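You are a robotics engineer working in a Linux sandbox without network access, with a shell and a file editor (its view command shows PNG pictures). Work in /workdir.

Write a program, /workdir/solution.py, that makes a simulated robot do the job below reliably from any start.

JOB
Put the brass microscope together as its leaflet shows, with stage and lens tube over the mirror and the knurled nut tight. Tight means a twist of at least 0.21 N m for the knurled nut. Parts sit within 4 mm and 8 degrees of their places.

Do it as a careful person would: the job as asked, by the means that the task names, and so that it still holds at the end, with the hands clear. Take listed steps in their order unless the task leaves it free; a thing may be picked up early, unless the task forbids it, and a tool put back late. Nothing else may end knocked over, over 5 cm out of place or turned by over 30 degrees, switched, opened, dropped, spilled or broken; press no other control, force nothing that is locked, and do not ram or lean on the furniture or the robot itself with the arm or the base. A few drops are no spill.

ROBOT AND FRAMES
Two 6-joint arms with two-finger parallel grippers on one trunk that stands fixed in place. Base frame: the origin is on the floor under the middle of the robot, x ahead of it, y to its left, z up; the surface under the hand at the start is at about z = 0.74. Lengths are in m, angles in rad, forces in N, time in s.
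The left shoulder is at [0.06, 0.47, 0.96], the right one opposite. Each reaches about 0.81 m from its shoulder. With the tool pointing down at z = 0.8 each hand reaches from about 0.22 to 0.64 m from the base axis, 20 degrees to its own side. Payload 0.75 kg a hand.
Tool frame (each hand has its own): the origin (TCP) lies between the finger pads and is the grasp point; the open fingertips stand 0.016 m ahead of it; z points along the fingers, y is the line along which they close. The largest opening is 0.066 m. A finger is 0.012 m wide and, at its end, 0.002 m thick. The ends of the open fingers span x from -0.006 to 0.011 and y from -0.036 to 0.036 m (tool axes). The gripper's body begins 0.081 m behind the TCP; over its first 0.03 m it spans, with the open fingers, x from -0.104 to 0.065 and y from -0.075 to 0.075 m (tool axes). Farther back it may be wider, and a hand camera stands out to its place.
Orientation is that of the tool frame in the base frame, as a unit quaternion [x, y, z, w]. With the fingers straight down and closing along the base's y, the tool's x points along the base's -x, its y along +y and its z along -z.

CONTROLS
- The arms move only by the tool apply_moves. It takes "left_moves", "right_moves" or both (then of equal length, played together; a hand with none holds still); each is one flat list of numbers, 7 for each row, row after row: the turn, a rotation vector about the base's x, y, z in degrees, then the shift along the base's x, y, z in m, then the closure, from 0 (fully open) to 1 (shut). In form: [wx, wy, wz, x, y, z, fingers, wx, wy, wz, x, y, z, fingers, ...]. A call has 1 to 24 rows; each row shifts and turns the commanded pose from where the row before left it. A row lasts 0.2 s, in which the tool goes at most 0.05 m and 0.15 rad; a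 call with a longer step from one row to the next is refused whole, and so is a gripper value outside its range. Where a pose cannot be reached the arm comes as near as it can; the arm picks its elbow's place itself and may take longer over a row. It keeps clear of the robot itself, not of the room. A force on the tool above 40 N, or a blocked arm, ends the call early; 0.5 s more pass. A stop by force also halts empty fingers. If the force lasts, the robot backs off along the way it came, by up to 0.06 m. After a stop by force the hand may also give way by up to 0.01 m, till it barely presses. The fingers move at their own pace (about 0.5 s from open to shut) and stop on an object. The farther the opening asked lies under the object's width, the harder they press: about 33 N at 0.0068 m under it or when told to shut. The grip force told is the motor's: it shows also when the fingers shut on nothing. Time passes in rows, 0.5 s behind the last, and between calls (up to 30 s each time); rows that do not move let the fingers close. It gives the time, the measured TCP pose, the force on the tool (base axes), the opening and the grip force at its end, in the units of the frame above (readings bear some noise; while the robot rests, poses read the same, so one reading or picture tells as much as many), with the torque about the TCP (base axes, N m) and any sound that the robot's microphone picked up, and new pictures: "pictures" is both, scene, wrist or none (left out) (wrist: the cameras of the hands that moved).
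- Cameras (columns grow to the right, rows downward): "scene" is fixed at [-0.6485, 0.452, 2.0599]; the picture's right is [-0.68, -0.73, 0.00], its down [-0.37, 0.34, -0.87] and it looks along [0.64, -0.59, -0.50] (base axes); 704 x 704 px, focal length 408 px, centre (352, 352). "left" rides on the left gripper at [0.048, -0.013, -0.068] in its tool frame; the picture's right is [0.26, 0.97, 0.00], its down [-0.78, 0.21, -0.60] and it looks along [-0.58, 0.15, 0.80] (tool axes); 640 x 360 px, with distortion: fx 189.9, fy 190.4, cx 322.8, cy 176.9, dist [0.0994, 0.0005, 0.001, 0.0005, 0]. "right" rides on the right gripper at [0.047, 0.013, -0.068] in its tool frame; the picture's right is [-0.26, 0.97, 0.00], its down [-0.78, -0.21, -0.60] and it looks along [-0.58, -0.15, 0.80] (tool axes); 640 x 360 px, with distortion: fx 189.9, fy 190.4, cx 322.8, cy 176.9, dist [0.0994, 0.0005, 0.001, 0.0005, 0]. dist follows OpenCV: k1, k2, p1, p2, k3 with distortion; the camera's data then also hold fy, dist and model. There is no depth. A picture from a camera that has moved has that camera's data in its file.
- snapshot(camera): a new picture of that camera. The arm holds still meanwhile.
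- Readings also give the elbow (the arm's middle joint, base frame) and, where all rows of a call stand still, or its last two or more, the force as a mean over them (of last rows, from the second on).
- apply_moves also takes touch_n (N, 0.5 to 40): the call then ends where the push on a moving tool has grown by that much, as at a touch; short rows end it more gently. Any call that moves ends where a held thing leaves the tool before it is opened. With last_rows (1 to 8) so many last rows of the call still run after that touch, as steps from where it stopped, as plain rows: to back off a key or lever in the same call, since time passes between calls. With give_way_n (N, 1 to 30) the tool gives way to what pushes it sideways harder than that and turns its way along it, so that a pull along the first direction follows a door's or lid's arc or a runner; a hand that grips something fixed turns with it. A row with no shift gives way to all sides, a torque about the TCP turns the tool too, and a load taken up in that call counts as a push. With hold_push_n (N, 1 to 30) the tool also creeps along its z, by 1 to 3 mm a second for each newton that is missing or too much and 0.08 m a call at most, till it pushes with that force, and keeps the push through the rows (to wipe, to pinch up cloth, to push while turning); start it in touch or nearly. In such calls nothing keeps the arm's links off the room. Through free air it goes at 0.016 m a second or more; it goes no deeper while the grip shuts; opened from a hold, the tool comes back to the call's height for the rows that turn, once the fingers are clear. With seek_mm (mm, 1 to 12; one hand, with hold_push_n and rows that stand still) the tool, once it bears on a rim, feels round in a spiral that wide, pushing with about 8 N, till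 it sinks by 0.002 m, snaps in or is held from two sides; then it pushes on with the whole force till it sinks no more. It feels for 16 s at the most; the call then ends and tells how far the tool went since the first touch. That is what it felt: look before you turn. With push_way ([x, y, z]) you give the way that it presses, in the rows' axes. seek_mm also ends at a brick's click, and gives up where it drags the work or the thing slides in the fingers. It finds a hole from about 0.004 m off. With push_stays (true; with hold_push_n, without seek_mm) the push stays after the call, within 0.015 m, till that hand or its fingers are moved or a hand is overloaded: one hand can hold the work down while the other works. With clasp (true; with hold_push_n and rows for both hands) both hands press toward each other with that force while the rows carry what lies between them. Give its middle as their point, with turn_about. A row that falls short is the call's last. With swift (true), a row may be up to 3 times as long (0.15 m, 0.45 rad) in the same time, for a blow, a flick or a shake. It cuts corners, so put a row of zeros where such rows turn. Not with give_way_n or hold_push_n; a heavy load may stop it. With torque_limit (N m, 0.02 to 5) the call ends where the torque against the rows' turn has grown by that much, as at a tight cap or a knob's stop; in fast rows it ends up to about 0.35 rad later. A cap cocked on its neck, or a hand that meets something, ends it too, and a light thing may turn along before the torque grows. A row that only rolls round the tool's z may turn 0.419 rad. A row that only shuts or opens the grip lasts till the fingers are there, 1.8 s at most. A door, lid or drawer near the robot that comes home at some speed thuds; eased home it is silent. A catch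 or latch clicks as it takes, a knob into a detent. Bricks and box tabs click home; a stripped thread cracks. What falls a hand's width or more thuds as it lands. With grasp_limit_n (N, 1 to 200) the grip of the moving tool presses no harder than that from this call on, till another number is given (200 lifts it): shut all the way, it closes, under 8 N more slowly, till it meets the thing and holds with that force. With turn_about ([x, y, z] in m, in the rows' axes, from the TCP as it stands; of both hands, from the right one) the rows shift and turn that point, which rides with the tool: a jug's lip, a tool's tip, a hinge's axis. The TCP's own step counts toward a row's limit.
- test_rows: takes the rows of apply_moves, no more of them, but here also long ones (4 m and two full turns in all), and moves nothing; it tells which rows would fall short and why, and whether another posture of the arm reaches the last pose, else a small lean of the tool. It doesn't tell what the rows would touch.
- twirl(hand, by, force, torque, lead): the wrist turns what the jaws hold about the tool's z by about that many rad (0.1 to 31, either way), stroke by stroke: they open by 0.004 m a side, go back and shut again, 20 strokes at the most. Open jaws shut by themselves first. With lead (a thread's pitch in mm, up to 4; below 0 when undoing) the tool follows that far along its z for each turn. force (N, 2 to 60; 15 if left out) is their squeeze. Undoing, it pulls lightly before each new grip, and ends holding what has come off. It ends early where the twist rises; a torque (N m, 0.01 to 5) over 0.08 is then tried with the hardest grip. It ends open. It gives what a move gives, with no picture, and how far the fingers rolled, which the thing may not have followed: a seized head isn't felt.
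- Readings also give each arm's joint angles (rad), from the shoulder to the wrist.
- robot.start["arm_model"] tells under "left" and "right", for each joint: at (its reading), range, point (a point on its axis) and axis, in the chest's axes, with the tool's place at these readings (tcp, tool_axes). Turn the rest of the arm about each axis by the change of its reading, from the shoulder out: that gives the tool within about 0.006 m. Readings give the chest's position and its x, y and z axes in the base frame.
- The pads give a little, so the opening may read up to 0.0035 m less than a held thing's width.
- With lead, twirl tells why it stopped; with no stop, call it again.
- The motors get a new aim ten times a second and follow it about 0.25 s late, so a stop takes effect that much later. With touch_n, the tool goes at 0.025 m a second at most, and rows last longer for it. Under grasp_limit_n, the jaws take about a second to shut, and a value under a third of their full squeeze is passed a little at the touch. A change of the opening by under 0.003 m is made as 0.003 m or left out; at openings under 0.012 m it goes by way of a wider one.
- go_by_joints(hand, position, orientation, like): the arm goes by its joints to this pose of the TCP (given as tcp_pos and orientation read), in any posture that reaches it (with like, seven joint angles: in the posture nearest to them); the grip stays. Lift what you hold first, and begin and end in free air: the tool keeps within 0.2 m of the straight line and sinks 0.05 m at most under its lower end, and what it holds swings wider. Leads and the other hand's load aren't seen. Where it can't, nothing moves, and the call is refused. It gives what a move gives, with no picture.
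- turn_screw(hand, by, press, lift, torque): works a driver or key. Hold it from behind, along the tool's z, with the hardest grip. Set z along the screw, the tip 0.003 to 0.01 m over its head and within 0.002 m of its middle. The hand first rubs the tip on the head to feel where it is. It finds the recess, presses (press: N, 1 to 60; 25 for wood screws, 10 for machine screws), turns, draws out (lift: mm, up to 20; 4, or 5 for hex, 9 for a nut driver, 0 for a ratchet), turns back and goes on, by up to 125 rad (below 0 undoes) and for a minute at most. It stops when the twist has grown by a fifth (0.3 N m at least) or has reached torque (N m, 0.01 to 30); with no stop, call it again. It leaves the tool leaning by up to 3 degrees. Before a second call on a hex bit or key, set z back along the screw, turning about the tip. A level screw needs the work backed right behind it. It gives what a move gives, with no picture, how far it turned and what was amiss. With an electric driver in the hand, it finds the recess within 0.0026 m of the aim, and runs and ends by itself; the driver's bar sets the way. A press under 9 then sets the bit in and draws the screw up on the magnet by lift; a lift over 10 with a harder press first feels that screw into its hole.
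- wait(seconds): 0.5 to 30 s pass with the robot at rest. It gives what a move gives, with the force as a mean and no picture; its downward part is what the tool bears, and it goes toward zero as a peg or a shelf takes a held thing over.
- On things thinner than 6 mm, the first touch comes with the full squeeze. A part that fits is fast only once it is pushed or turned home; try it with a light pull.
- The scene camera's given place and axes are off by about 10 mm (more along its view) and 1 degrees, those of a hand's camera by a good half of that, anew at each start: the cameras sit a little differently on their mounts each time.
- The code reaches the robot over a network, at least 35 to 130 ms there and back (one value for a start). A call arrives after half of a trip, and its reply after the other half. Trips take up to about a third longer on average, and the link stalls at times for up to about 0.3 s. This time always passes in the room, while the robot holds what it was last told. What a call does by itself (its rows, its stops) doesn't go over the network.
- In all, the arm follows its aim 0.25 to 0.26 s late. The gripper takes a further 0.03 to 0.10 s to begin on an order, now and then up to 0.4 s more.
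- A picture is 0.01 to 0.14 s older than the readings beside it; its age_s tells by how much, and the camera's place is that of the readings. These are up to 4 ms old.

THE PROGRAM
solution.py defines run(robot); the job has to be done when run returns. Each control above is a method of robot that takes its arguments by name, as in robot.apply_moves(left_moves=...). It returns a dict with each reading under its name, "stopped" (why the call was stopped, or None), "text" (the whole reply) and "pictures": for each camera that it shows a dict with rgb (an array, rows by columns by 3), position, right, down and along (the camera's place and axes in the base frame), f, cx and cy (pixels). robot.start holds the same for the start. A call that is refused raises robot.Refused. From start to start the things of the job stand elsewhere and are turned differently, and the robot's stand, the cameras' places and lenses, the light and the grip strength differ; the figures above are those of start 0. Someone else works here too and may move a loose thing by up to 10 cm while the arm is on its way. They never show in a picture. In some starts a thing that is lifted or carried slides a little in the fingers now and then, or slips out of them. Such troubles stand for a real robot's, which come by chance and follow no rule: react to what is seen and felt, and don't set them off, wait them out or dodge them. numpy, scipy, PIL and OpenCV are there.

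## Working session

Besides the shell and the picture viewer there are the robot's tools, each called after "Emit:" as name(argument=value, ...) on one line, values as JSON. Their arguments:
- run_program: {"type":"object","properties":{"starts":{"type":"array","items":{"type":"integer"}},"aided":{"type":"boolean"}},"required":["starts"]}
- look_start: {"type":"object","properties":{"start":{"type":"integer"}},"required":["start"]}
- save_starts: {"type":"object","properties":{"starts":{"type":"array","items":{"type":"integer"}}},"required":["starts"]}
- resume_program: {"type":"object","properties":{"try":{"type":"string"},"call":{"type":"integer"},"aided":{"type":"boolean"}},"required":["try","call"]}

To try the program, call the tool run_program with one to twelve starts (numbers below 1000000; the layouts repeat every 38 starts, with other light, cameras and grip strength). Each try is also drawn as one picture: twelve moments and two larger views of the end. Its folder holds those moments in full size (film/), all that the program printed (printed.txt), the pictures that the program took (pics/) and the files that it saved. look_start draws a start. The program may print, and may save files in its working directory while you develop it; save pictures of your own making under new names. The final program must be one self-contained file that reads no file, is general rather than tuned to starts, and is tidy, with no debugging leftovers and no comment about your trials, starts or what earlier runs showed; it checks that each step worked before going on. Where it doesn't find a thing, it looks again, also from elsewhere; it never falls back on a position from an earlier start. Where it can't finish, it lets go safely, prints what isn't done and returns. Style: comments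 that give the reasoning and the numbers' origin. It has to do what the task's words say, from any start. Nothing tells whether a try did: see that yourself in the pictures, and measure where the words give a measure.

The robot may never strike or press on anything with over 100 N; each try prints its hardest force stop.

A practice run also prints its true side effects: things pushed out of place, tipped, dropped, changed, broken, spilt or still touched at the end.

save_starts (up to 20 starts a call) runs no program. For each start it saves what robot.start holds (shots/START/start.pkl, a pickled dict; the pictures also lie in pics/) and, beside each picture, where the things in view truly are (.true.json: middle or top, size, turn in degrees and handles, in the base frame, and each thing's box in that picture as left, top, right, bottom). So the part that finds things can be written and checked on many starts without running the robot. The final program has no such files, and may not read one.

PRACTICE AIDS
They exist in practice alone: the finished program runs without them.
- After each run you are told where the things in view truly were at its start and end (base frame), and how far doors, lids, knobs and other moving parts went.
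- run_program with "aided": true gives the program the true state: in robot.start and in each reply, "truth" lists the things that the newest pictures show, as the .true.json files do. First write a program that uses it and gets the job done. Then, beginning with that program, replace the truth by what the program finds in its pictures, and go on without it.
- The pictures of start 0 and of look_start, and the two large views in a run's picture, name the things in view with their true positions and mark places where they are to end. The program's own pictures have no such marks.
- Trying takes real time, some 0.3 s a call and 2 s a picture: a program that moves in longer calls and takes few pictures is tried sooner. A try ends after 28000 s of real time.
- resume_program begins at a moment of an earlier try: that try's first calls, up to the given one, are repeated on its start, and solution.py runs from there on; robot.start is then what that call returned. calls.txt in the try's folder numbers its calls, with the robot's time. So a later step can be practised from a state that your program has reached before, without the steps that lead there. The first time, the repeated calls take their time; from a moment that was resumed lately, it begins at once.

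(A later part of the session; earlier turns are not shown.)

Emit:
run_program(starts=[0])

```text
start 0: the program ran to its end; ended at 16 s after 16 calls; force stops 0; side effects: none; picture: runs/004_start0/film.png
truly, at the start (base frame, m): swivel mirror middle [0.505, -0.017, 0.784], turned -84.0 degrees; microscope stage middle [0.403, 0.297, 0.749], turned -45.0 degrees; brass column middle [0.401, 0.186, 0.757], turned 155.0 degrees; microscope arm middle [0.365, 0.096, 0.752], turned -6.0 degrees; lens tube middle [0.621, 0.058, 0.795], turned -2.0 degrees; black eyepiece middle [0.352, -0.136, 0.756], turned 139.0 degrees; knurled nut middle [0.463, -0.111, 0.747], turned -24.0 degrees; microscope foot middle [0.513, 0.135, 0.814], turned -90.0 degrees; green plug middle [0.319, -0.257, 0.747], turned 0.0 degrees; optics block middle [0.56, -0.026, 0.757], turned -99.0 degrees; red plug middle [0.474, -0.247, 0.747], turned 0.0 degrees; yellow plug middle [0.369, -0.302, 0.747], turned 0.0 degrees; blue plug middle [0.424, -0.307, 0.747], turned 0.0 degrees; microscope leaflet middle [0.814, 0.101, 0.873], turned -84.0 degrees
truly, at the end (base frame, m): swivel mirror middle [0.505, -0.017, 0.784], turned -84.0 degrees; microscope stage middle [0.403, 0.297, 0.749], turned -45.0 degrees; brass column middle [0.401, 0.186, 0.757], turned 155.0 degrees; microscope arm middle [0.365, 0.096, 0.752], turned -6.0 degrees; lens tube middle [0.621, 0.058, 0.795], turned -2.0 degrees; black eyepiece middle [0.352, -0.136, 0.756], turned 139.0 degrees; knurled nut middle [0.463, -0.111, 0.747], turned -24.0 degrees; microscope leaflet middle [0.814, 0.101, 0.873], turned -84.0 degrees; microscope foot middle [0.513, 0.135, 0.814], turned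 -90.0 degrees; optics block middle [0.56, -0.026, 0.757], turned -99.0 degrees; green plug middle [0.319, -0.257, 0.747], turned 0.0 degrees; red plug middle [0.474, -0.247, 0.747], turned 0.0 degrees; yellow plug middle [0.369, -0.302, 0.747], turned 0.0 degrees; blue plug middle [0.424, -0.307, 0.747], turned 0.0 degrees
left err [-0.0024  0.0039 -0.0048] [ 0.1  0.7 -0.1] None
time: 1.4
left_tcp_pos: [0.5476, 0.2039, 1.0452]
left_orientation: [0.001, 0.986, 0.001, 0.168]
left_ft_force: [-7.5, 4.6, -3.1]
left_ft_torque: [-0.07, 0.03, -0.09]
left_finger_gap: 0.0659
left_gripper_force: 0.0
left_joint angles: [0.564, 0.524, 0.0, 0.902, -0.182, 1.429, 0.562]
left_elbow: [0.2299, 0.3619, 1.1899]
right_tcp_pos: [0.3433, -0.0796, 1.0367]
right_orientation: [-0.003, 1.0, -0.011, -0.007]
right_ft_force: [2.0, 2.6, 1.7]
right_ft_torque: [0.03, 0.04, 0.02]
right_finger_gap: 0.0659
right_gripper_force: 0.1
right_joint angles: [0.944, 0.473, 0.0, 0.977, 0.0, 1.717, 0.937]
right_elbow: [0.1712, -0.317, 1.1999]
left joints allow a turn about the tool's z of: [3.491, -2.443]
chest position: [-0.0001, -0.0001, 0.9598]
chest axes: [[1.0, 0.0, 0.0], [0.0, 1.0, 0.0], [0.0, 0.0, 1.0]]
left err [-0.0003 -0.0036 -0.0013] [-0.2  0.2 -0.2] None
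left err [ 0.0014  0.002  -0.0142] [ 0.5  0.6 -0.2] None
left err [ 0.0014 -0.0028  0.0145] [-0.4 -1.2  0.1] None
left err [-0.0031  0.0397 -0.0002] [ 0.2  0.3 -0.2] None
left err [ 0.0015  0.0055 -0.0027] [0.2 0.  0.1] None
left err [-0.0064  0.0045 -0.0467] [ 0.4 -0.2  0. ] None
left err [-0.0053  0.0836 -0.0516] [ 0.1 -0.2 -0.1] None
left err [0.0038 0.0826 0.0153] [0.1 0.1 0. ] None
left err [-0.007   0.0817 -0.0554] [0.2 0.1 0.2] None
left err [-0.0075  0.1607 -0.0552] [0.2 0.1 0.2] None
left err [0.0015 0.1588 0.0147] [0.2 0.1 0.1] None
left err [-0.009   0.1584 -0.055 ] [0.3 0.1 0.2] None
left err [ 0.0256  0.0278 -0.029 ] [ 0.1 -0.1 -0.8] None
left err [ 0.0196  0.0237 -0.0229] [ 0.   0.  -0.1] None
left err [ 0.0128  0.0174 -0.0177] [ 0.1  0.  -0.2] None
```

```bash
cd /workdir; ls runs/004_start0 runs/004_start0/pics runs/004_start0/film; cat runs/004_start0/calls.txt | cut -c1-200; cat > dev/mont.py <<'E'
import sys,cv2,numpy as np
# usage: mont.py out cols scale rot files...
out,cols,scale,rot=sys.argv[1],int(sys.argv[2]),float(sys.argv[3]),int(sys.argv[4])
ims=[]
for f in sys.argv[5:]:
    im=cv2.imread(f)
    if rot: im=cv2.rotate(im,cv2.ROTATE_180)
    im=cv2.resize(im,None,fx=scale,fy=scale,interpolation=cv2.INTER_CUBIC if scale>=1 else cv2.INTER_AREA)
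    cv2.putText(im,'/'.join(f.split('/')[-3::2])[-28:],(3,14),0,0.45,(0,255,0),1)
    ims.append(im)
h=max(i.shape[0] for i in ims); w=max(i.shape[1] for i in ims)
rows=(len(ims)+cols-1)//cols
M=np.zeros((rows*h,cols*w,3),np.uint8)
for k,i in enumerate(ims): M[k//cols*h:k//cols*h+i.shape[0],k%cols*w:k%cols*w+i.shape[1]]=i
cv2.imwrite(out,M)
E
python3 dev/mont.py /tmp/m.png 2 1.2 1 $(ls runs/004_start0/pics/*left.png | sed -n '2p;3p;4p;5p;6p;13p')
```

```text
runs/004_start0:
calls.txt
film
film.png
pics
printed.txt
solution.py

runs/004_start0/film:
00_0s.png
01_0s.png
02_5s.png
03_5s.png
04_5s.png
05_10s.png
06_10s.png
07_16s.png
08_16s.png
09_16s.png
10_16s.png
11_16s.png

runs/004_start0/pics:
000_left.json
000_left.png
000_right.json
000_right.png
000_scene.json
000_scene.png
001_left.json
001_left.png
002_left.json
002_left.png
003_left.json
003_left.png
006_left.json
006_left.png
007_left.json
007_left.png
009_left.json
009_left.png
010_left.json
010_left.png
013_left.json
013_left.png
014_left.json
014_left.png
016_left.json
016_left.png
017_left.json
017_left.png
018_left.json
018_left.png
1 1.4 s apply_moves
2 3.1 s apply_moves
3 4.0 s apply_moves
4 5.2 s apply_moves
5 6.0 s apply_moves
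6 7.1 s apply_moves
7 8.1 s apply_moves
8 8.8 s apply_moves
9 9.6 s apply_moves
10 10.3 s apply_moves
11 11.1 s apply_moves
12 11.9 s apply_moves
13 12.7 s apply_moves
14 13.6 s apply_moves
15 14.9 s apply_moves
16 15.7 s apply_moves
```

View /tmp/m.png

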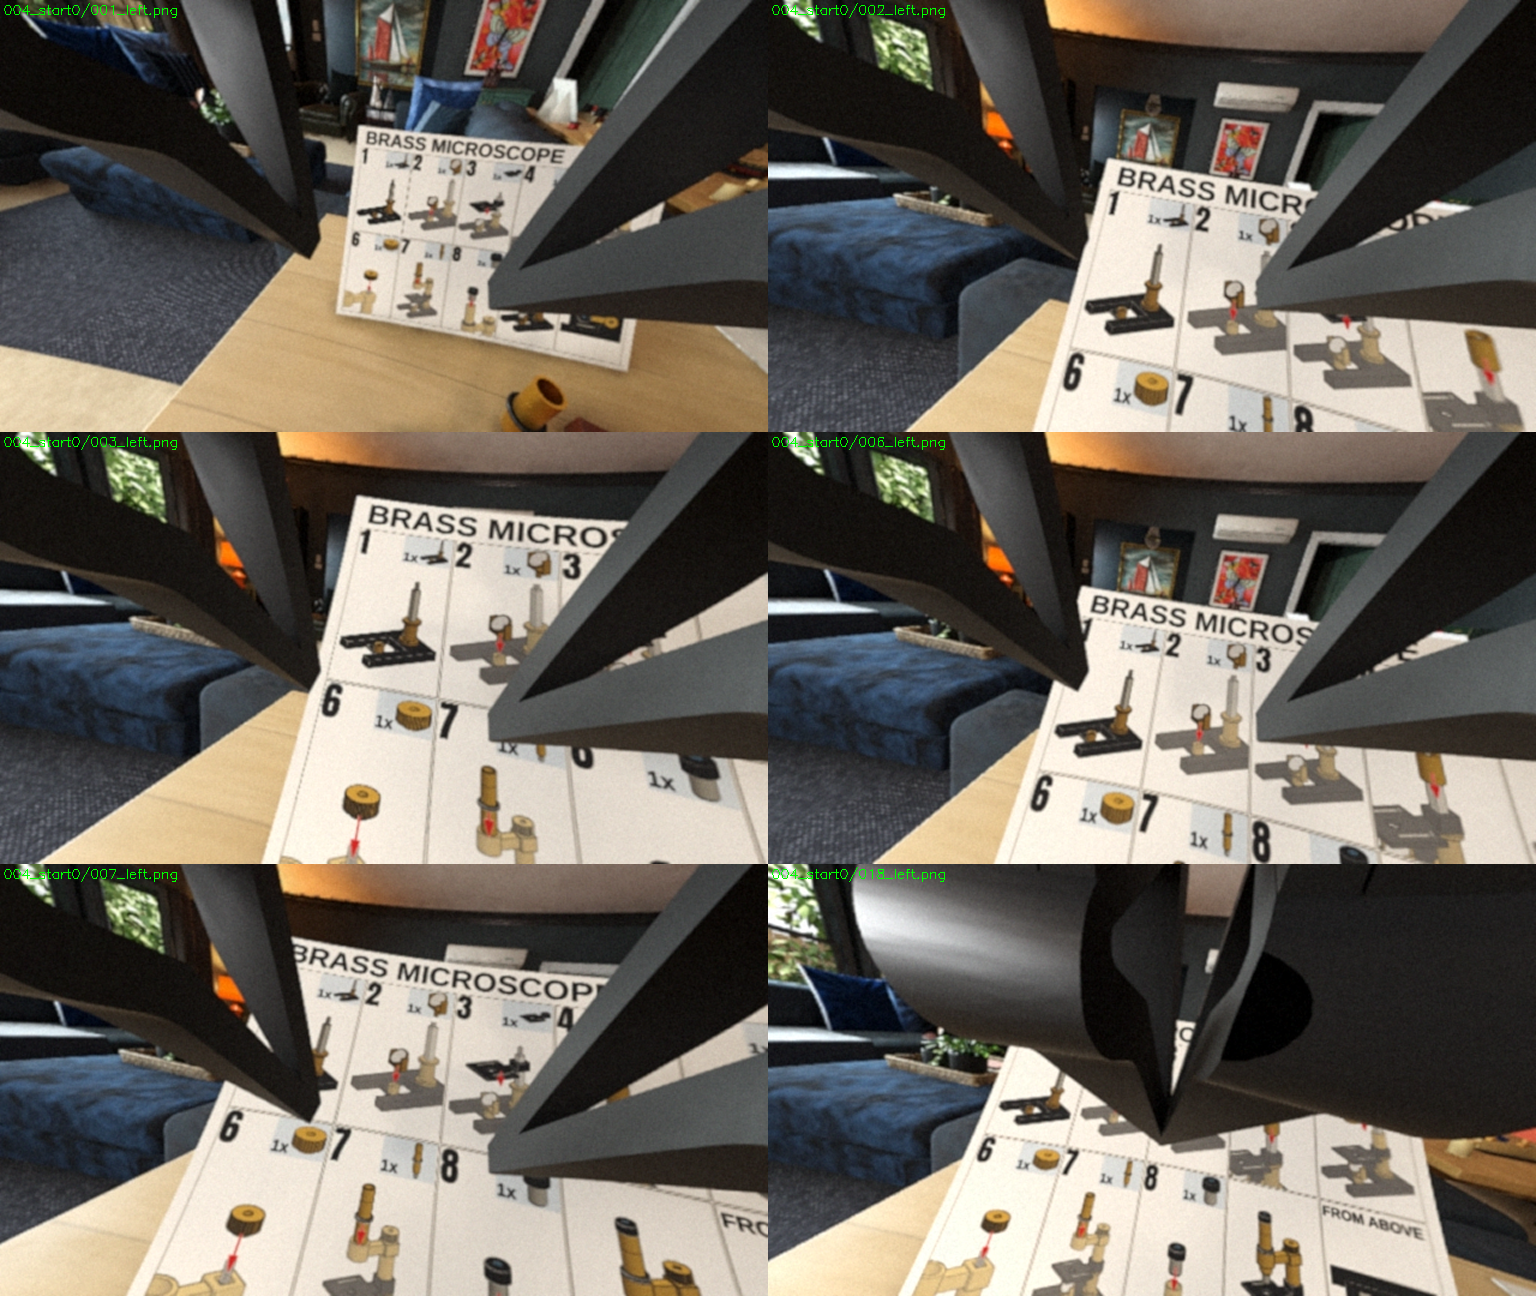

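View /workdir/runs/004_start0/film.png

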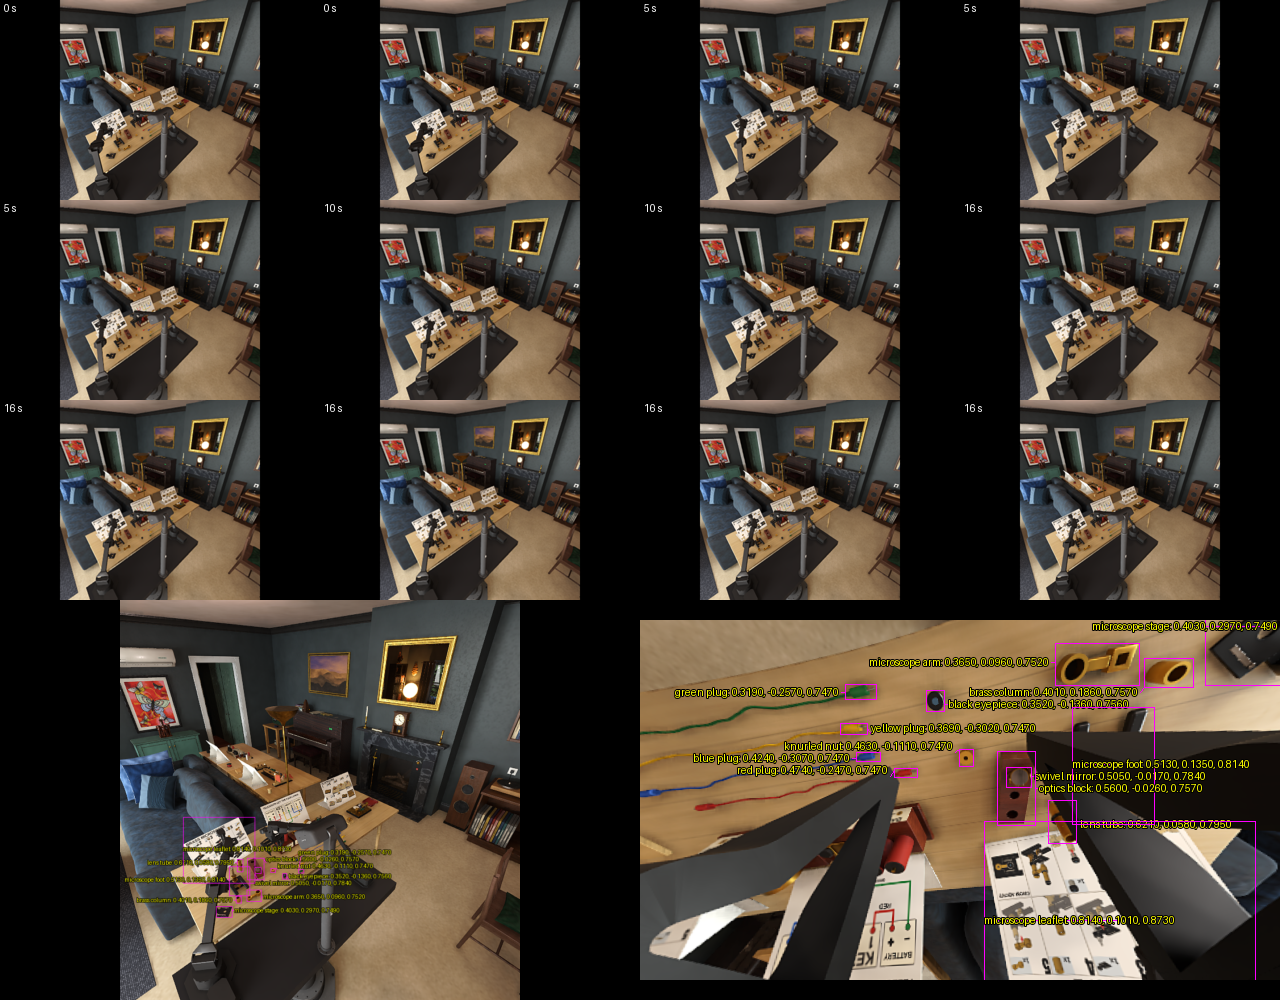

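```bash
cd /workdir; pip list 2>/dev/null; which gcc cc g++ clang; cat > dev/lib0.py <<'E'
import numpy as np, pickle, time
from scipy.spatial.transform import Rotation as Rot
D=Rot.from_quat([0,1,0,0])
def ori(tilt=0,yaw=0,roll=0):
    """tool leaning forward by tilt, heading yaw, rolled about own z"""
    return Rot.from_euler('z',yaw,degrees=True)*Rot.from_euler('y',-tilt,degrees=True)*D*Rot.from_euler('z',-roll,degrees=True)
class Dev:
    def __init__(s,robot):
        s.robot=robot; s.r=dict(robot.start); s.log=[]; s.g={'left':0.,'right':0.}
        s.cmd={h:s.pose(h) for h in ('left','right')}
        s.keep('start',{},robot.start)
    def keep(s,name,kw,r):
        s.r.update(r); s.log.append((name,kw,r))
    def call(s,name,**kw):
        r=getattr(s.robot,name)(**kw); s.keep(name,kw,r); return r
    def save(s): pickle.dump(s.log,open('log.pkl','wb'))
    def pose(s,h): return np.array(s.r[h+'_tcp_pos']), Rot.from_quat(s.r[h+'_orientation'])
    def go(s,h,p,R=None,g=None,pic='none',step=0.04,still=0,**kw):
        p0,R0=s.cmd[h]; p=np.array(p,float); R=R0 if R is None else R
        if g is not None: s.g[h]=g
        dp=p-p0; w=(R*R0.inv()).as_rotvec()
        n=int(max(1,np.ceil(np.linalg.norm(dp)/step),np.ceil(np.linalg.norm(w)/0.13)))
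        row=[float(x) for x in list(np.degrees(w/n))+list(dp/n)+[s.g[h]]]
        rows=[row]*n+[[0]*6+[s.g[h]]]*still
        while rows:
            part,rows=rows[:24],rows[24:]
            a={h+'_moves':sum(part,[])}
            if pic!='none' and not rows: a['pictures']=pic
            else: a['pictures']='none'
            r=s.call('apply_moves',**a,**kw)
        s.cmd[h]=(p,R)
        p1,R1=s.pose(h)
        print(h,np.round(p,3),'err',np.round((p1-p)*1000,1),np.round(np.degrees((R1*R.inv()).as_rotvec()),1),'F',r[h+'_ft_force'],r['stopped'], [l for l in r['text'].split('\n') if ':' not in l or l.split(':')[0] not in r and 'allow' not in l])
        return r
E
cat > dev/kin.py <<'E'
import numpy as np, pickle
from scipy.spatial.transform import Rotation as Rot
m=pickle.load(open('/workdir/shots/0/start.pkl','rb'))['arm_model']
for h in m:
    P=np.array(m[h]['point']); print(h,np.linalg.norm(np.diff(P,axis=0),axis=1), np.linalg.norm(P[-1]-m[h]['tcp']))
E
python3 dev/kin.py
cat > dev/e1.py <<'E'
def run(robot):
    d=Dev(robot)
    import os; print(os.getcwd(), os.listdir('.'), os.cpu_count())
    # how the command is kept between calls
    d.go('left',[0.45,0.22,0.98],ori(0))
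    for k in range(3): d.go('left',d.cmd['left'][0])
    for k in range(8): d.go('left',d.cmd['left'][0]+[0.001,0,0])
    for k in range(8): d.go('left',d.cmd['left'][0]+[-0.001,0,0])
    for k in range(8): d.go('left',d.cmd['left'][0]+[0,0.001,0])
    for k in range(8): d.go('left',d.cmd['left'][0]+[0,-0.001,0])
    for k in range(8): d.go('left',d.cmd['left'][0]+[0,0,0.001])
    for k in range(8): d.go('left',d.cmd['left'][0]+[0,0,-0.001])
    # leaflet, right half
    d.go('left',[0.62,0.10,0.98],ori(55,-30))
    for p,y in (([0.68,0.05,0.97],-25),([0.68,0.03,0.91],-25),([0.68,0.02,0.94],-35)):
        d.go('left',p,ori(60,y),pic='wrist')
    d.go('left',[0.45,0.25,1.0],ori(0))
    d.go('right',[0.55,-0.08,0.98],ori(50,30))
    for p,y in (([0.68,-0.04,0.97],20),([0.68,-0.04,0.90],20),([0.70,-0.05,0.87],10)):
        d.go('right',p,ori(60,y),pic='wrist')
    d.save()
E
cat dev/lib0.py dev/e1.py > solution.py
```

```text
left [0.0481     0.         0.30584174 0.2000197  0.10005858 0.10472125] 0.09501773518664819
right [0.048      0.         0.30585935 0.20001422 0.1000012  0.1047318 ] 0.09502736447992229which: no gcc in (/usr/local/sbin:/usr/local/bin:/usr/sbin:/usr/bin:/sbin:/bin)
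which: no cc in (/usr/local/sbin:/usr/local/bin:/usr/sbin:/usr/bin:/sbin:/bin)
which: no g++ in (/usr/local/sbin:/usr/local/bin:/usr/sbin:/usr/bin:/sbin:/bin)
which: no clang in (/usr/local/sbin:/usr/local/bin:/usr/sbin:/usr/bin:/sbin:/bin)
```

Emit:
run_program(starts=[0])

```text
start 0: the program ran to its end; ended at 54 s after 61 calls; force stops 0; side effects: none; picture: runs/005_start0/film.png
truly, at the start (base frame, m): swivel mirror middle [0.505, -0.017, 0.784], turned -84.0 degrees; microscope stage middle [0.403, 0.297, 0.749], turned -45.0 degrees; brass column middle [0.401, 0.186, 0.757], turned 155.0 degrees; microscope arm middle [0.365, 0.096, 0.752], turned -6.0 degrees; lens tube middle [0.621, 0.058, 0.795], turned -2.0 degrees; black eyepiece middle [0.352, -0.136, 0.756], turned 139.0 degrees; knurled nut middle [0.463, -0.111, 0.747], turned -24.0 degrees; microscope foot middle [0.513, 0.135, 0.814], turned -90.0 degrees; green plug middle [0.319, -0.257, 0.747], turned 0.0 degrees; optics block middle [0.56, -0.026, 0.757], turned -99.0 degrees; red plug middle [0.474, -0.247, 0.747], turned 0.0 degrees; yellow plug middle [0.369, -0.302, 0.747], turned 0.0 degrees; blue plug middle [0.424, -0.307, 0.747], turned 0.0 degrees; microscope leaflet middle [0.814, 0.101, 0.873], turned -84.0 degrees
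truly, at the end (base frame, m): swivel mirror middle [0.505, -0.017, 0.784], turned -84.0 degrees; microscope stage middle [0.403, 0.297, 0.749], turned -45.0 degrees; brass column middle [0.401, 0.186, 0.757], turned 155.0 degrees; microscope arm middle [0.365, 0.096, 0.752], turned -6.0 degrees; lens tube middle [0.621, 0.058, 0.795], turned -2.0 degrees; black eyepiece middle [0.352, -0.136, 0.756], turned 139.0 degrees; knurled nut middle [0.463, -0.111, 0.747], turned -24.0 degrees; optics block middle [0.56, -0.026, 0.757], turned -99.0 degrees; microscope leaflet middle [0.814, 0.101, 0.873], turned -84.0 degrees; microscope foot middle [0.513, 0.135, 0.814], turned -90.0 degrees; green plug middle [0.319, -0.257, 0.747], turned 0.0 degrees
eft [0.45  0.222 0.98 ] err [-0.5  3.2 -3.4] [ 0.5  0.5 -0.1] F [-1.7, 1.6, -1.2] None []
left [0.45  0.221 0.98 ] err [-0.4  3.6 -2.6] [ 0.5  0.3 -0.1] F [-3.5, 3.1, -1.4] None []
left [0.45 0.22 0.98] err [-0.4  2.7 -1.1] [ 0.3  0.2 -0.1] F [-5.2, 4.3, -1.6] None []
left [0.45  0.22  0.981] err [-0.7  2.6 -1.9] [ 0.3  0.3 -0.1] F [-3.4, 3.2, -1.8] None []
left [0.45  0.22  0.982] err [-0.8  2.7 -2.4] [ 0.3  0.3 -0.1] F [-3.3, 3.3, -1.6] None []
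left [0.45  0.22  0.983] err [-0.8  2.6 -3.3] [ 0.3  0.3 -0.1] F [-4.1, 2.7, -1.4] None []
left [0.45  0.22  0.984] err [-1.   2.5 -3.6] [ 0.3  0.5 -0.1] F [-3.6, 2.2, -2.4] None []
left [0.45  0.22  0.985] err [-1.   2.4 -4.1] [ 0.3  0.5 -0.1] F [-3.6, 3.3, -2.6] None []
left [0.45  0.22  0.986] err [-1.1  2.7 -4.5] [ 0.5  0.5 -0.1] F [-2.7, 3.0, -1.7] None []
left [0.45  0.22  0.987] err [-1.1  2.6 -4.2] [ 0.5  0.5 -0.1] F [-3.6, 2.4, -1.8] None []
left [0.45  0.22  0.988] err [-1.   2.5 -4.2] [ 0.5  0.5 -0.1] F [-3.7, 2.7, -2.1] None []
left [0.45  0.22  0.987] err [-0.9  2.5 -3.1] [ 0.5  0.5 -0.1] F [-3.0, 2.0, -1.3] None []
left [0.45  0.22  0.986] err [-0.5  2.2 -2. ] [ 0.3  0.3 -0.1] F [-1.9, 0.4, -0.7] None []
left [0.45  0.22  0.985] err [-0.3  1.8 -0.8] [ 0.2  0.2 -0.1] F [-3.4, 0.6, -0.1] None []
left [0.45  0.22  0.984] err [0.7 1.3 0.2] [ 0.2  0.  -0.2] F [1.0, -0.4, 1.0] None []
left [0.45  0.22  0.983] err [0.9 1.2 1.1] [ 0.2 -0.1 -0.2] F [-0.1, 0.6, 0.9] None []
left [0.45  0.22  0.982] err [1.4 0.6 2.1] [ 0.  -0.3 -0.2] F [1.9, -0.7, 1.5] None []
left [0.45  0.22  0.981] err [1.7 0.5 2.2] [ 0.  -0.3 -0.2] F [2.9, -0.6, 1.4] None []
left [0.45 0.22 0.98] err [1.8 0.5 2.7] [ 0.  -0.3 -0.2] F [2.3, -0.9, 1.8] None []
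left [0.62 0.1  0.98] err [-6.1 -0.2 -7.9] [ 0.1  1.1 -0.3] F [-6.2, 3.9, -1.1] None []
left [0.68 0.05 0.97] err [-1.6  1.5 -9.8] [ 0.2  1.  -0.8] F [-8.1, 8.0, 0.7] None []
left [0.68 0.03 0.91] err [-2.4  3.1 -3.5] [ 0.1  0.2 -0.5] F [0.4, 0.1, 2.9] None []
left [0.68 0.02 0.94] err [ -0.8  -0.6 -10.4] [ 0.1  0.9 -0.3] F [-11.3, 7.2, 0.4] None []
left [0.45 0.25 1.  ] err [ 2.9 -1.4 -6.1] [ 0.1  0.  -0.3] F [6.4, -2.9, 0.5] None []
right [ 0.55 -0.08  0.98] err [-0.5 -1.2  3.3] [0.3 0.7 0.4] F [0.7, 0.6, 3.2] None []
right [ 0.68 -0.04  0.97] err [-2.9 -0.1 -9.6] [-0.4  1.5  1.2] F [-8.9, -8.0, -0.1] None []
right [ 0.68 -0.04  0.9 ] err [-1.1  0.6  0.7] [0.3 0.5 1.1] F [1.5, 1.3, 1.7] None []
right [ 0.7  -0.05  0.87] err [-4.5 -4.3  1.7] [-0.   0.7  3.3] F [-7.1, -7.4, 1.3] None []
```

```bash
cd /workdir; cut -c1-150 runs/005_start0/printed.txt | head -42; ls -la runs/005_start0;  python3 dev/mont.py /tmp/m.png 2 1.4 1 $(ls runs/005_start0/pics/*{left,right}.png | grep -v 000_)
```

```text
/workdir/runs/005_start0 ['.link', 'solution.py', 'printed.txt', 'pics'] 2
left [0.45 0.22 0.98] err [-1.9  3.   1.2] [ 0.2  0.2 -0.3] F [-5.6, 3.3, -1.3] None []
left [0.45 0.22 0.98] err [-1.4  2.6  1.1] [ 0.2  0.2 -0.3] F [-4.8, 3.8, -1.3] None []
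left [0.45 0.22 0.98] err [-1.3  2.4  0.9] [ 0.2  0.2 -0.3] F [-4.8, 4.0, -2.2] None []
left [0.45 0.22 0.98] err [-1.2  2.4  1. ] [ 0.2  0.2 -0.3] F [-5.2, 3.7, -0.6] None []
left [0.451 0.22  0.98 ] err [-2.2  2.2  0.4] [ 0.2  0.2 -0.3] F [-5.0, 4.2, -0.9] None []
left [0.452 0.22  0.98 ] err [-2.5  1.7  0.7] [ 0.2  0.1 -0.3] F [-5.5, 3.4, -0.8] None []
left [0.453 0.22  0.98 ] err [-2.2  0.8  0. ] [ 0.2  0.1 -0.3] F [-5.1, 4.5, -2.5] None []
left [0.454 0.22  0.98 ] err [-2.   0.4  0.6] [ 0.2  0.  -0.3] F [-4.5, 3.1, -1.4] None []
left [0.455 0.22  0.98 ] err [-2.9  0.3  0.7] [ 0.1  0.  -0.3] F [-5.7, 3.8, -2.1] None []
left [0.456 0.22  0.98 ] err [-2.6 -0.5  0. ] [ 0.2  0.  -0.3] F [-6.2, 4.0, -1.7] None []
left [0.457 0.22  0.98 ] err [-3.1 -0.8  0.3] [ 0.2  0.  -0.2] F [-6.3, 3.1, -1.9] None []
left [0.458 0.22  0.98 ] err [-3.3 -0.4 -0.4] [ 0.2  0.1 -0.2] F [-6.1, 3.6, -1.7] None []
left [0.457 0.22  0.98 ] err [-2.2 -0.3 -0.1] [ 0.2  0.1 -0.1] F [-5.3, 3.0, -1.1] None []
left [0.456 0.22  0.98 ] err [-1.1 -0.3 -0.1] [ 0.2  0.1 -0.1] F [0.2, -0.5, 0.7] None []
left [0.455 0.22  0.98 ] err [-0.1 -0.3 -0.1] [ 0.2  0.1 -0.1] F [0.8, -0.9, -0.6] None []
left [0.454 0.22  0.98 ] err [ 1.2 -0.4 -0.2] [ 0.2  0.  -0.1] F [3.0, -2.7, 2.3] None []
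left [0.453 0.22  0.98 ] err [ 1.6  0.3 -1.9] [ 0.3  0.2 -0.1] F [5.2, -2.8, 1.7] None []
left [0.452 0.22  0.98 ] err [ 1.4  0.8 -4.4] [ 0.3  0.3 -0.1] F [5.6, -3.1, 0.8] None []
left [0.451 0.22  0.98 ] err [ 1.7  1.  -5.8] [ 0.5  0.6 -0.1] F [7.3, -4.1, 1.3] None []
left [0.45 0.22 0.98] err [ 2.7  1.  -5.9] [ 0.5  0.6 -0.1] F [6.9, -3.7, 1.1] None []
left [0.45  0.221 0.98 ] err [ 2.7  0.  -6.3] [ 0.5  0.5 -0.1] F [6.5, -5.5, 0.8] None []
left [0.45  0.222 0.98 ] err [ 1.7 -0.5 -7.1] [ 0.6  0.6 -0.1] F [7.5, -3.8, 1.2] None []
left [0.45  0.223 0.98 ] err [ 0.8 -1.1 -7.3] [ 0.6  0.7 -0.1] F [7.8, -4.2, 0.6] None []
left [0.45  0.224 0.98 ] err [ 0.7 -1.5 -6.7] [ 0.6  0.6 -0.1] F [7.2, -3.5, 0.2] None []
left [0.45  0.225 0.98 ] err [ 0.6 -2.4 -6.7] [ 0.6  0.6 -0.1] F [6.7, -4.6, 0.4] None []
left [0.45  0.226 0.98 ] err [-0.9 -2.6 -6.8] [ 0.6  0.6 -0.1] F [6.6, -4.9, 1.1] None []
left [0.45  0.227 0.98 ] err [-0.7 -2.7 -7.3] [ 0.6  0.6 -0.1] F [6.9, -4.9, 0.3] None []
left [0.45  0.228 0.98 ] err [-1.  -2.4 -6.7] [ 0.6  0.6 -0.1] F [5.5, -5.2, 0.9] None []
left [0.45  0.227 0.98 ] err [-1.  -1.3 -6.7] [ 0.6  0.6 -0.1] F [1.5, -1.2, -0.6] None []
left [0.45  0.226 0.98 ] err [-1.  -0.3 -6.5] [ 0.6  0.6 -0.1] F [2.3, -0.9, -0.9] None []
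left [0.45  0.225 0.98 ] err [-1.2  0.9 -6.4] [ 0.6  0.6 -0.1] F [-1.1, 0.7, -1.9] None []
left [0.45  0.224 0.98 ] err [-1.4  1.9 -6.2] [ 0.6  0.7 -0.1] F [-1.2, 2.5, -2.6] None []
left [0.45  0.223 0.98 ] err [-0.6  2.3 -3.6] [ 0.5  0.6 -0.1] F [-1.8, 2.4, -2.0] None []
left [0.45  0.222 0.98 ] err [-0.5  3.2 -3.4] [ 0.5  0.5 -0.1] F [-1.7, 1.6, -1.2] None []
left [0.45  0.221 0.98 ] err [-0.4  3.6 -2.6] [ 0.5  0.3 -0.1] F [-3.5, 3.1, -1.4] None []
left [0.45 0.22 0.98] err [-0.4  2.7 -1.1] [ 0.3  0.2 -0.1] F [-5.2, 4.3, -1.6] None []
left [0.45  0.22  0.981] err [-0.7  2.6 -1.9] [ 0.3  0.3 -0.1] F [-3.4, 3.2, -1.8] None []
left [0.45  0.22  0.982] err [-0.8  2.7 -2.4] [ 0.3  0.3 -0.1] F [-3.3, 3.3, -1.6] None []
left [0.45  0.22  0.983] err [-0.8  2.6 -3.3] [ 0.3  0.3 -0.1] F [-4.1, 2.7, -1.4] None []
left [0.45  0.22  0.984] err [-1.   2.5 -3.6] [ 0.3  0.5 -0.1] F [-3.6, 2.2, -2.4] None []
left [0.45  0.22  0.985] err [-1.   2.4 -4.1] [ 0.3  0.5 -0.1] F [-3.6, 3.3, -2.6] None []
total 7980
drwxr-xr-x 4 agent agent    4096 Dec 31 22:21 .
drwxr-xr-x 5 agent agent    4096 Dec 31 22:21 ..
-rw-r--r-- 1 agent agent    1321 Jan  1  1970 calls.txt
drwxr-xr-x 2 agent agent    4096 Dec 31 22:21 film
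-rw-r--r-- 1 agent agent  990309 Jan  1  1970 film.png
-rw-r--r-- 1 agent agent 7147510 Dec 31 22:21 log.pkl
drwxr-xr-x 2 agent agent    4096 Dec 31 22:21 pics
-rw-r--r-- 1 agent agent    5550 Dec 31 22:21 printed.txt
-rw-r--r-- 1 agent agent    2918 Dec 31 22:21 solution.py
```

View /tmp/m.png

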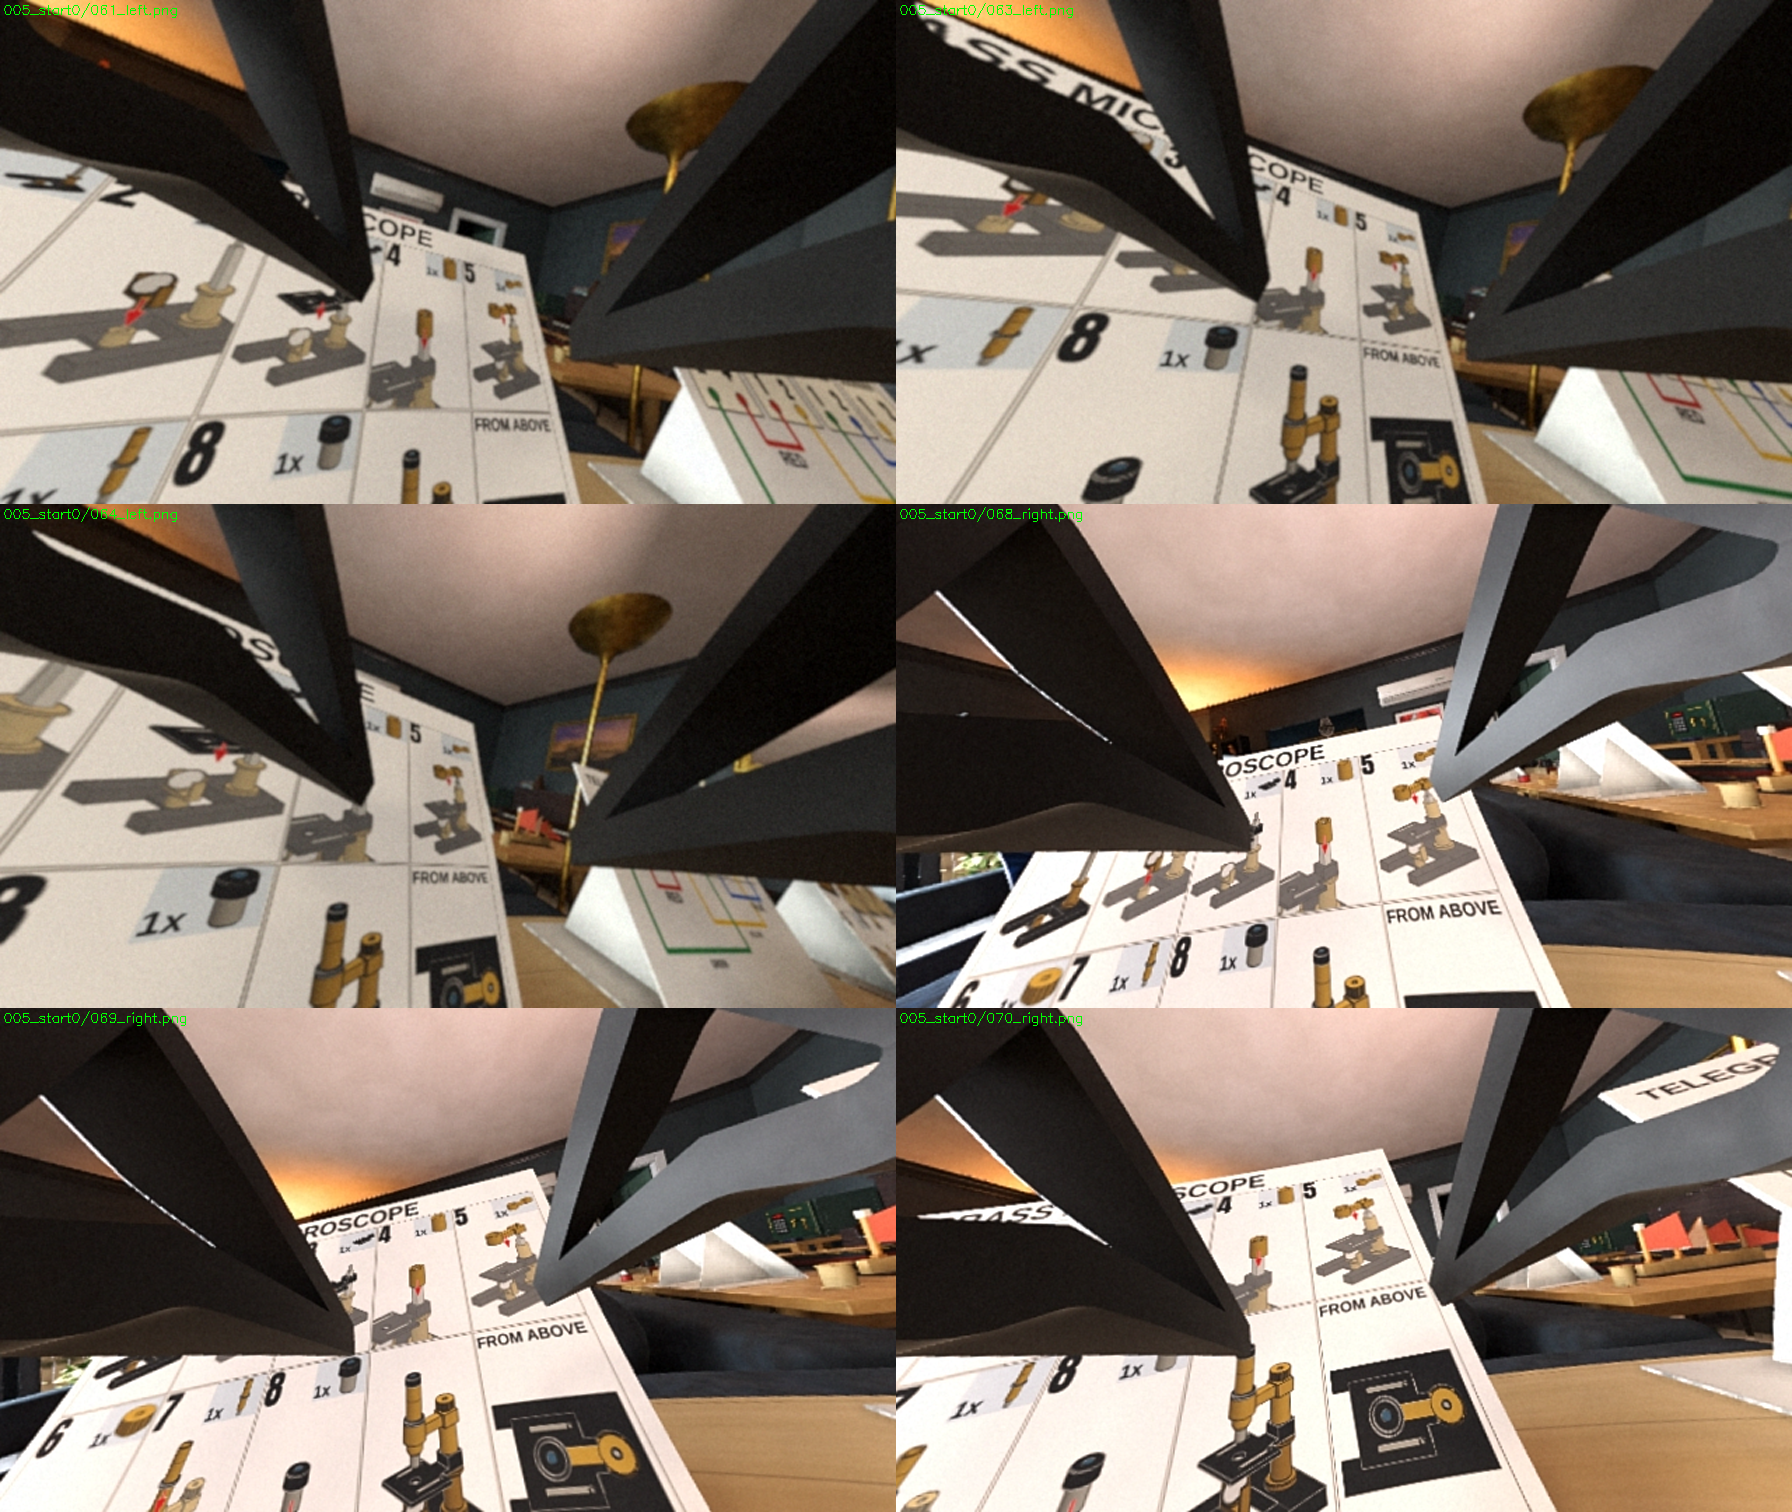

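```bash
cd /workdir; cat >> dev/lib0.py <<'E'
SH={'left':np.array([0.06,0.47,0.96]),'right':np.array([0.06,-0.47,0.96])}
CAM={'left':np.array([0.048,-0.013,-0.068]),'right':np.array([0.047,0.013,-0.068])}
def reach(h,p,R): return np.linalg.norm(np.array(p)-0.2*R.as_matrix()[:,2]-SH[h])
def truth(r): return {t['name']:t for t in r['truth']} if isinstance(r['truth'],list) else {t['name']:t for t in r['truth']['things']}
E
cat > dev/e2.py <<'E'
def run(robot):
    d=Dev(robot)
    print(robot.start['truth'])
    T=truth(robot.start)
    def tour(h,name,views):
        c=np.array(T[name]['centre']); top=T[name]['foot_top_z'][1]
        for tilt,yaw,back,up in views:
            R=ori(tilt,yaw)
            f=np.array([np.cos(np.radians(yaw)),np.sin(np.radians(yaw)),0])
            p=np.array([c[0],c[1],top+up])-back*f
            if reach(h,p,R)>0.595: print('skip',name,tilt,yaw); continue
            p0=d.cmd[h][0]
            d.go(h,[p0[0],p0[1],max(p0[2],0.94)])
            d.go(h,[p[0],p[1],max(p[2],0.94)],R)
            print('VIEW',name,tilt,yaw)
            d.go(h,p,R,pic='wrist',still=1)
    d.go('right',[0.3,-0.25,1.03])
    tour('left','microscope stage',[(0,y,0.0,0.05) for y in (-135,-90,-45,0,45,90)]+[(-20,-45,-0.03,0.04),(30,-45,0.03,0.04),(30,45,0.03,0.04)])
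    tour('left','brass column',[(0,-45,0,0.035),(0,45,0,0.035),(-20,-45,-0.03,0.03),(35,0,0.02,0.03)])
    tour('left','microscope arm',[(0,y,0.0,0.04) for y in (-90,-45,0,45)]+[(-20,-45,-0.03,0.04),(30,0,0.03,0.04)])
    tour('left','microscope foot',[(0,y,0.0,0.03) for y in (-135,-90,-45,0,45)]+[(30,-90,0.05,-0.02),(30,-45,0.05,-0.02),(20,0,0.04,-0.02),(0,0,0.04,-0.07),(30,-90,0.06,-0.09)])
    tour('left','lens tube',[(30,-45,0.03,0.02),(30,-10,0.03,0.02),(45,-30,0.04,0.0)])
    p0=d.cmd['left'][0]; d.go('left',[p0[0],p0[1],1.0]); d.go('left',[0.35,0.35,1.0],ori())
    tour('right','black eyepiece',[(0,45,0,0.035),(0,-45,0,0.035),(-20,45,-0.03,0.03),(35,0,0.02,0.02),(50,45,0.03,0.01)])
    tour('right','knurled nut',[(0,45,0,0.035),(0,-45,0,0.035),(-20,45,-0.03,0.03),(35,45,0.02,0.025)])
    tour('right','swivel mirror',[(10,45,0,0.035),(20,0,0.01,0.03),(20,90,0.01,0.03),(40,45,0.02,0.01),(45,10,0.02,0.005),(45,90,0.02,0.005)])
    tour('right','microscope arm',[(20,70,0.02,0.04),(30,45,0.02,0.04),(30,100,0.02,0.04)])
    d.save()
E
cat dev/lib0.py dev/e2.py > solution.py
```

```text
(no output)
```

Emit:
run_program(starts=[0], aided=true)

```text
start 0: the program ran to its end; ended at 248 s after 147 calls; force stops 0; side effects: none; picture: runs/006_start0/film.png
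truly, at the start (base frame, m): swivel mirror middle [0.505, -0.017, 0.784], turned -84.0 degrees; microscope stage middle [0.403, 0.297, 0.749], turned -45.0 degrees; brass column middle [0.401, 0.186, 0.757], turned 155.0 degrees; microscope arm middle [0.365, 0.096, 0.752], turned -6.0 degrees; lens tube middle [0.621, 0.058, 0.795], turned -2.0 degrees; black eyepiece middle [0.352, -0.136, 0.756], turned 139.0 degrees; knurled nut middle [0.463, -0.111, 0.747], turned -24.0 degrees; microscope foot middle [0.513, 0.135, 0.814], turned -90.0 degrees; green plug middle [0.319, -0.257, 0.747], turned 0.0 degrees; optics block middle [0.56, -0.026, 0.757], turned -99.0 degrees; red plug middle [0.474, -0.247, 0.747], turned 0.0 degrees; yellow plug middle [0.369, -0.302, 0.747], turned 0.0 degrees; blue plug middle [0.424, -0.307, 0.747], turned 0.0 degrees; microscope leaflet middle [0.814, 0.101, 0.873], turned -84.0 degrees
truly, at the end (base frame, m): swivel mirror middle [0.505, -0.017, 0.784], turned -84.0 degrees; microscope stage middle [0.403, 0.297, 0.749], turned -45.0 degrees; brass column middle [0.401, 0.186, 0.757], turned 155.0 degrees; microscope arm middle [0.365, 0.096, 0.752], turned -6.0 degrees; lens tube middle [0.621, 0.058, 0.795], turned -2.0 degrees; black eyepiece middle [0.352, -0.136, 0.756], turned 139.0 degrees; knurled nut middle [0.463, -0.111, 0.747], turned -24.0 degrees; microscope foot middle [0.513, 0.135, 0.814], turned -90.0 degrees
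 -2.7 -49.1  -1.2] F [-2.3, -5.7, -2.1] None []
VIEW swivel mirror 20 0
right [ 0.495 -0.017  0.836] err [-132.4  -47.2  156.6] [ -2.4 -49.   -2.2] F [0.5, 1.4, 2.1] None []
right [ 0.495 -0.017  0.94 ] err [-131.8  -41.2  142.9] [ -3.8 -48.7  -0.8] F [-0.3, -0.2, -3.2] None []
right [ 0.505 -0.027  0.94 ] err [-138.   -37.3  147.2] [ 45.8 -17.2 -35.3] F [2.2, 4.3, 0.3] None []
VIEW swivel mirror 20 90
right [ 0.505 -0.027  0.836] err [-138.2  -37.9  249.2] [ 46.2 -16.5 -35.4] F [1.6, 2.3, 1.2] None []
right [ 0.505 -0.027  0.94 ] err [-138.1  -36.2  236. ] [ 45.2 -16.  -35.7] F [-0.2, 0.7, -3.2] None []
right [ 0.491 -0.031  0.94 ] err [-135.4  -40.5  247.3] [ 29.2 -35.4 -38.8] F [-1.1, -5.2, -1.9] None []
VIEW swivel mirror 40 45
right [ 0.491 -0.031  0.816] err [-134.7  -40.4  256.4] [ 30.3 -35.5 -39.2] F [0.1, 0.2, 2.5] None []
right [ 0.491 -0.031  0.94 ] err [-134.3  -37.1  239. ] [ 28.5 -36.1 -38.9] F [0.8, -0.6, -2.6] None []
right [ 0.485 -0.02   0.94 ] err [-136.8  -37.7  248.7] [  6.5 -46.2 -38.9] F [-2.2, -7.9, -1.6] None []
VIEW swivel mirror 45 10
right [ 0.485 -0.02   0.811] err [-136.8  -40.7  253.5] [  6.9 -46.4 -39.6] F [1.6, 0.5, 2.6] None []
right [ 0.485 -0.02   0.94 ] err [-136.1  -34.   238.7] [  5.3 -46.3 -38.4] F [-0.6, -0.9, -2.8] None []
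right [ 0.505 -0.037  0.94 ] err [-140.1  -33.1  247.9] [ 45.8  -1.6 -43.6] F [1.4, 5.3, 0.8] None []
VIEW swivel mirror 45 90
right [ 0.505 -0.037  0.811] err [-139.2  -36.8  363.4] [ 46.4  -2.4 -44.5] F [0.9, 0.1, 2.3] None []
right [ 0.505 -0.037  0.94 ] err [-138.2  -34.7  346.7] [ 44.9  -2.8 -44.7] F [-0.9, -1.0, -2.6] None []
right [0.358 0.077 0.94 ] err [-141.1  -34.1  358. ] [ 35.7 -35.6 -38.4] F [0.4, -8.4, -6.6] None []
VIEW microscope arm 20 70
right [0.358 0.077 0.804] err [-139.6  -33.1  354.9] [ 34.9 -36.  -38.5] F [-0.1, 6.9, 1.9] None []
right [0.358 0.077 0.94 ] err [-140.3  -33.2  359.8] [ 35.7 -36.1 -38.7] F [0.2, -8.3, -6.2] None []
right [0.351 0.082 0.94 ] err [-134.9  -36.1  359.4] [ 21.1 -36.7 -23.5] F [0.7, -3.0, -0.8] None []
VIEW microscope arm 30 45
right [0.351 0.082 0.804] err [-137.3  -39.8  350.4] [ 20.2 -37.  -23.6] F [-0.2, 7.9, 2.0] None []
right [0.351 0.082 0.94 ] err [-138.5  -36.2  356.4] [ 21.2 -37.1 -23.2] F [0.2, -8.7, -4.8] None []
right [0.368 0.076 0.94 ] err [-133.9  -34.6  351.8] [ 41.   -2.9 -24.1] F [1.7, 6.2, 5.0] None []
VIEW microscope arm 30 100
right [0.368 0.076 0.804] err [-136.8  -39.5  352.9] [ 41.2  -2.2 -23.8] F [0.8, 5.4, 2.1] None []
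```

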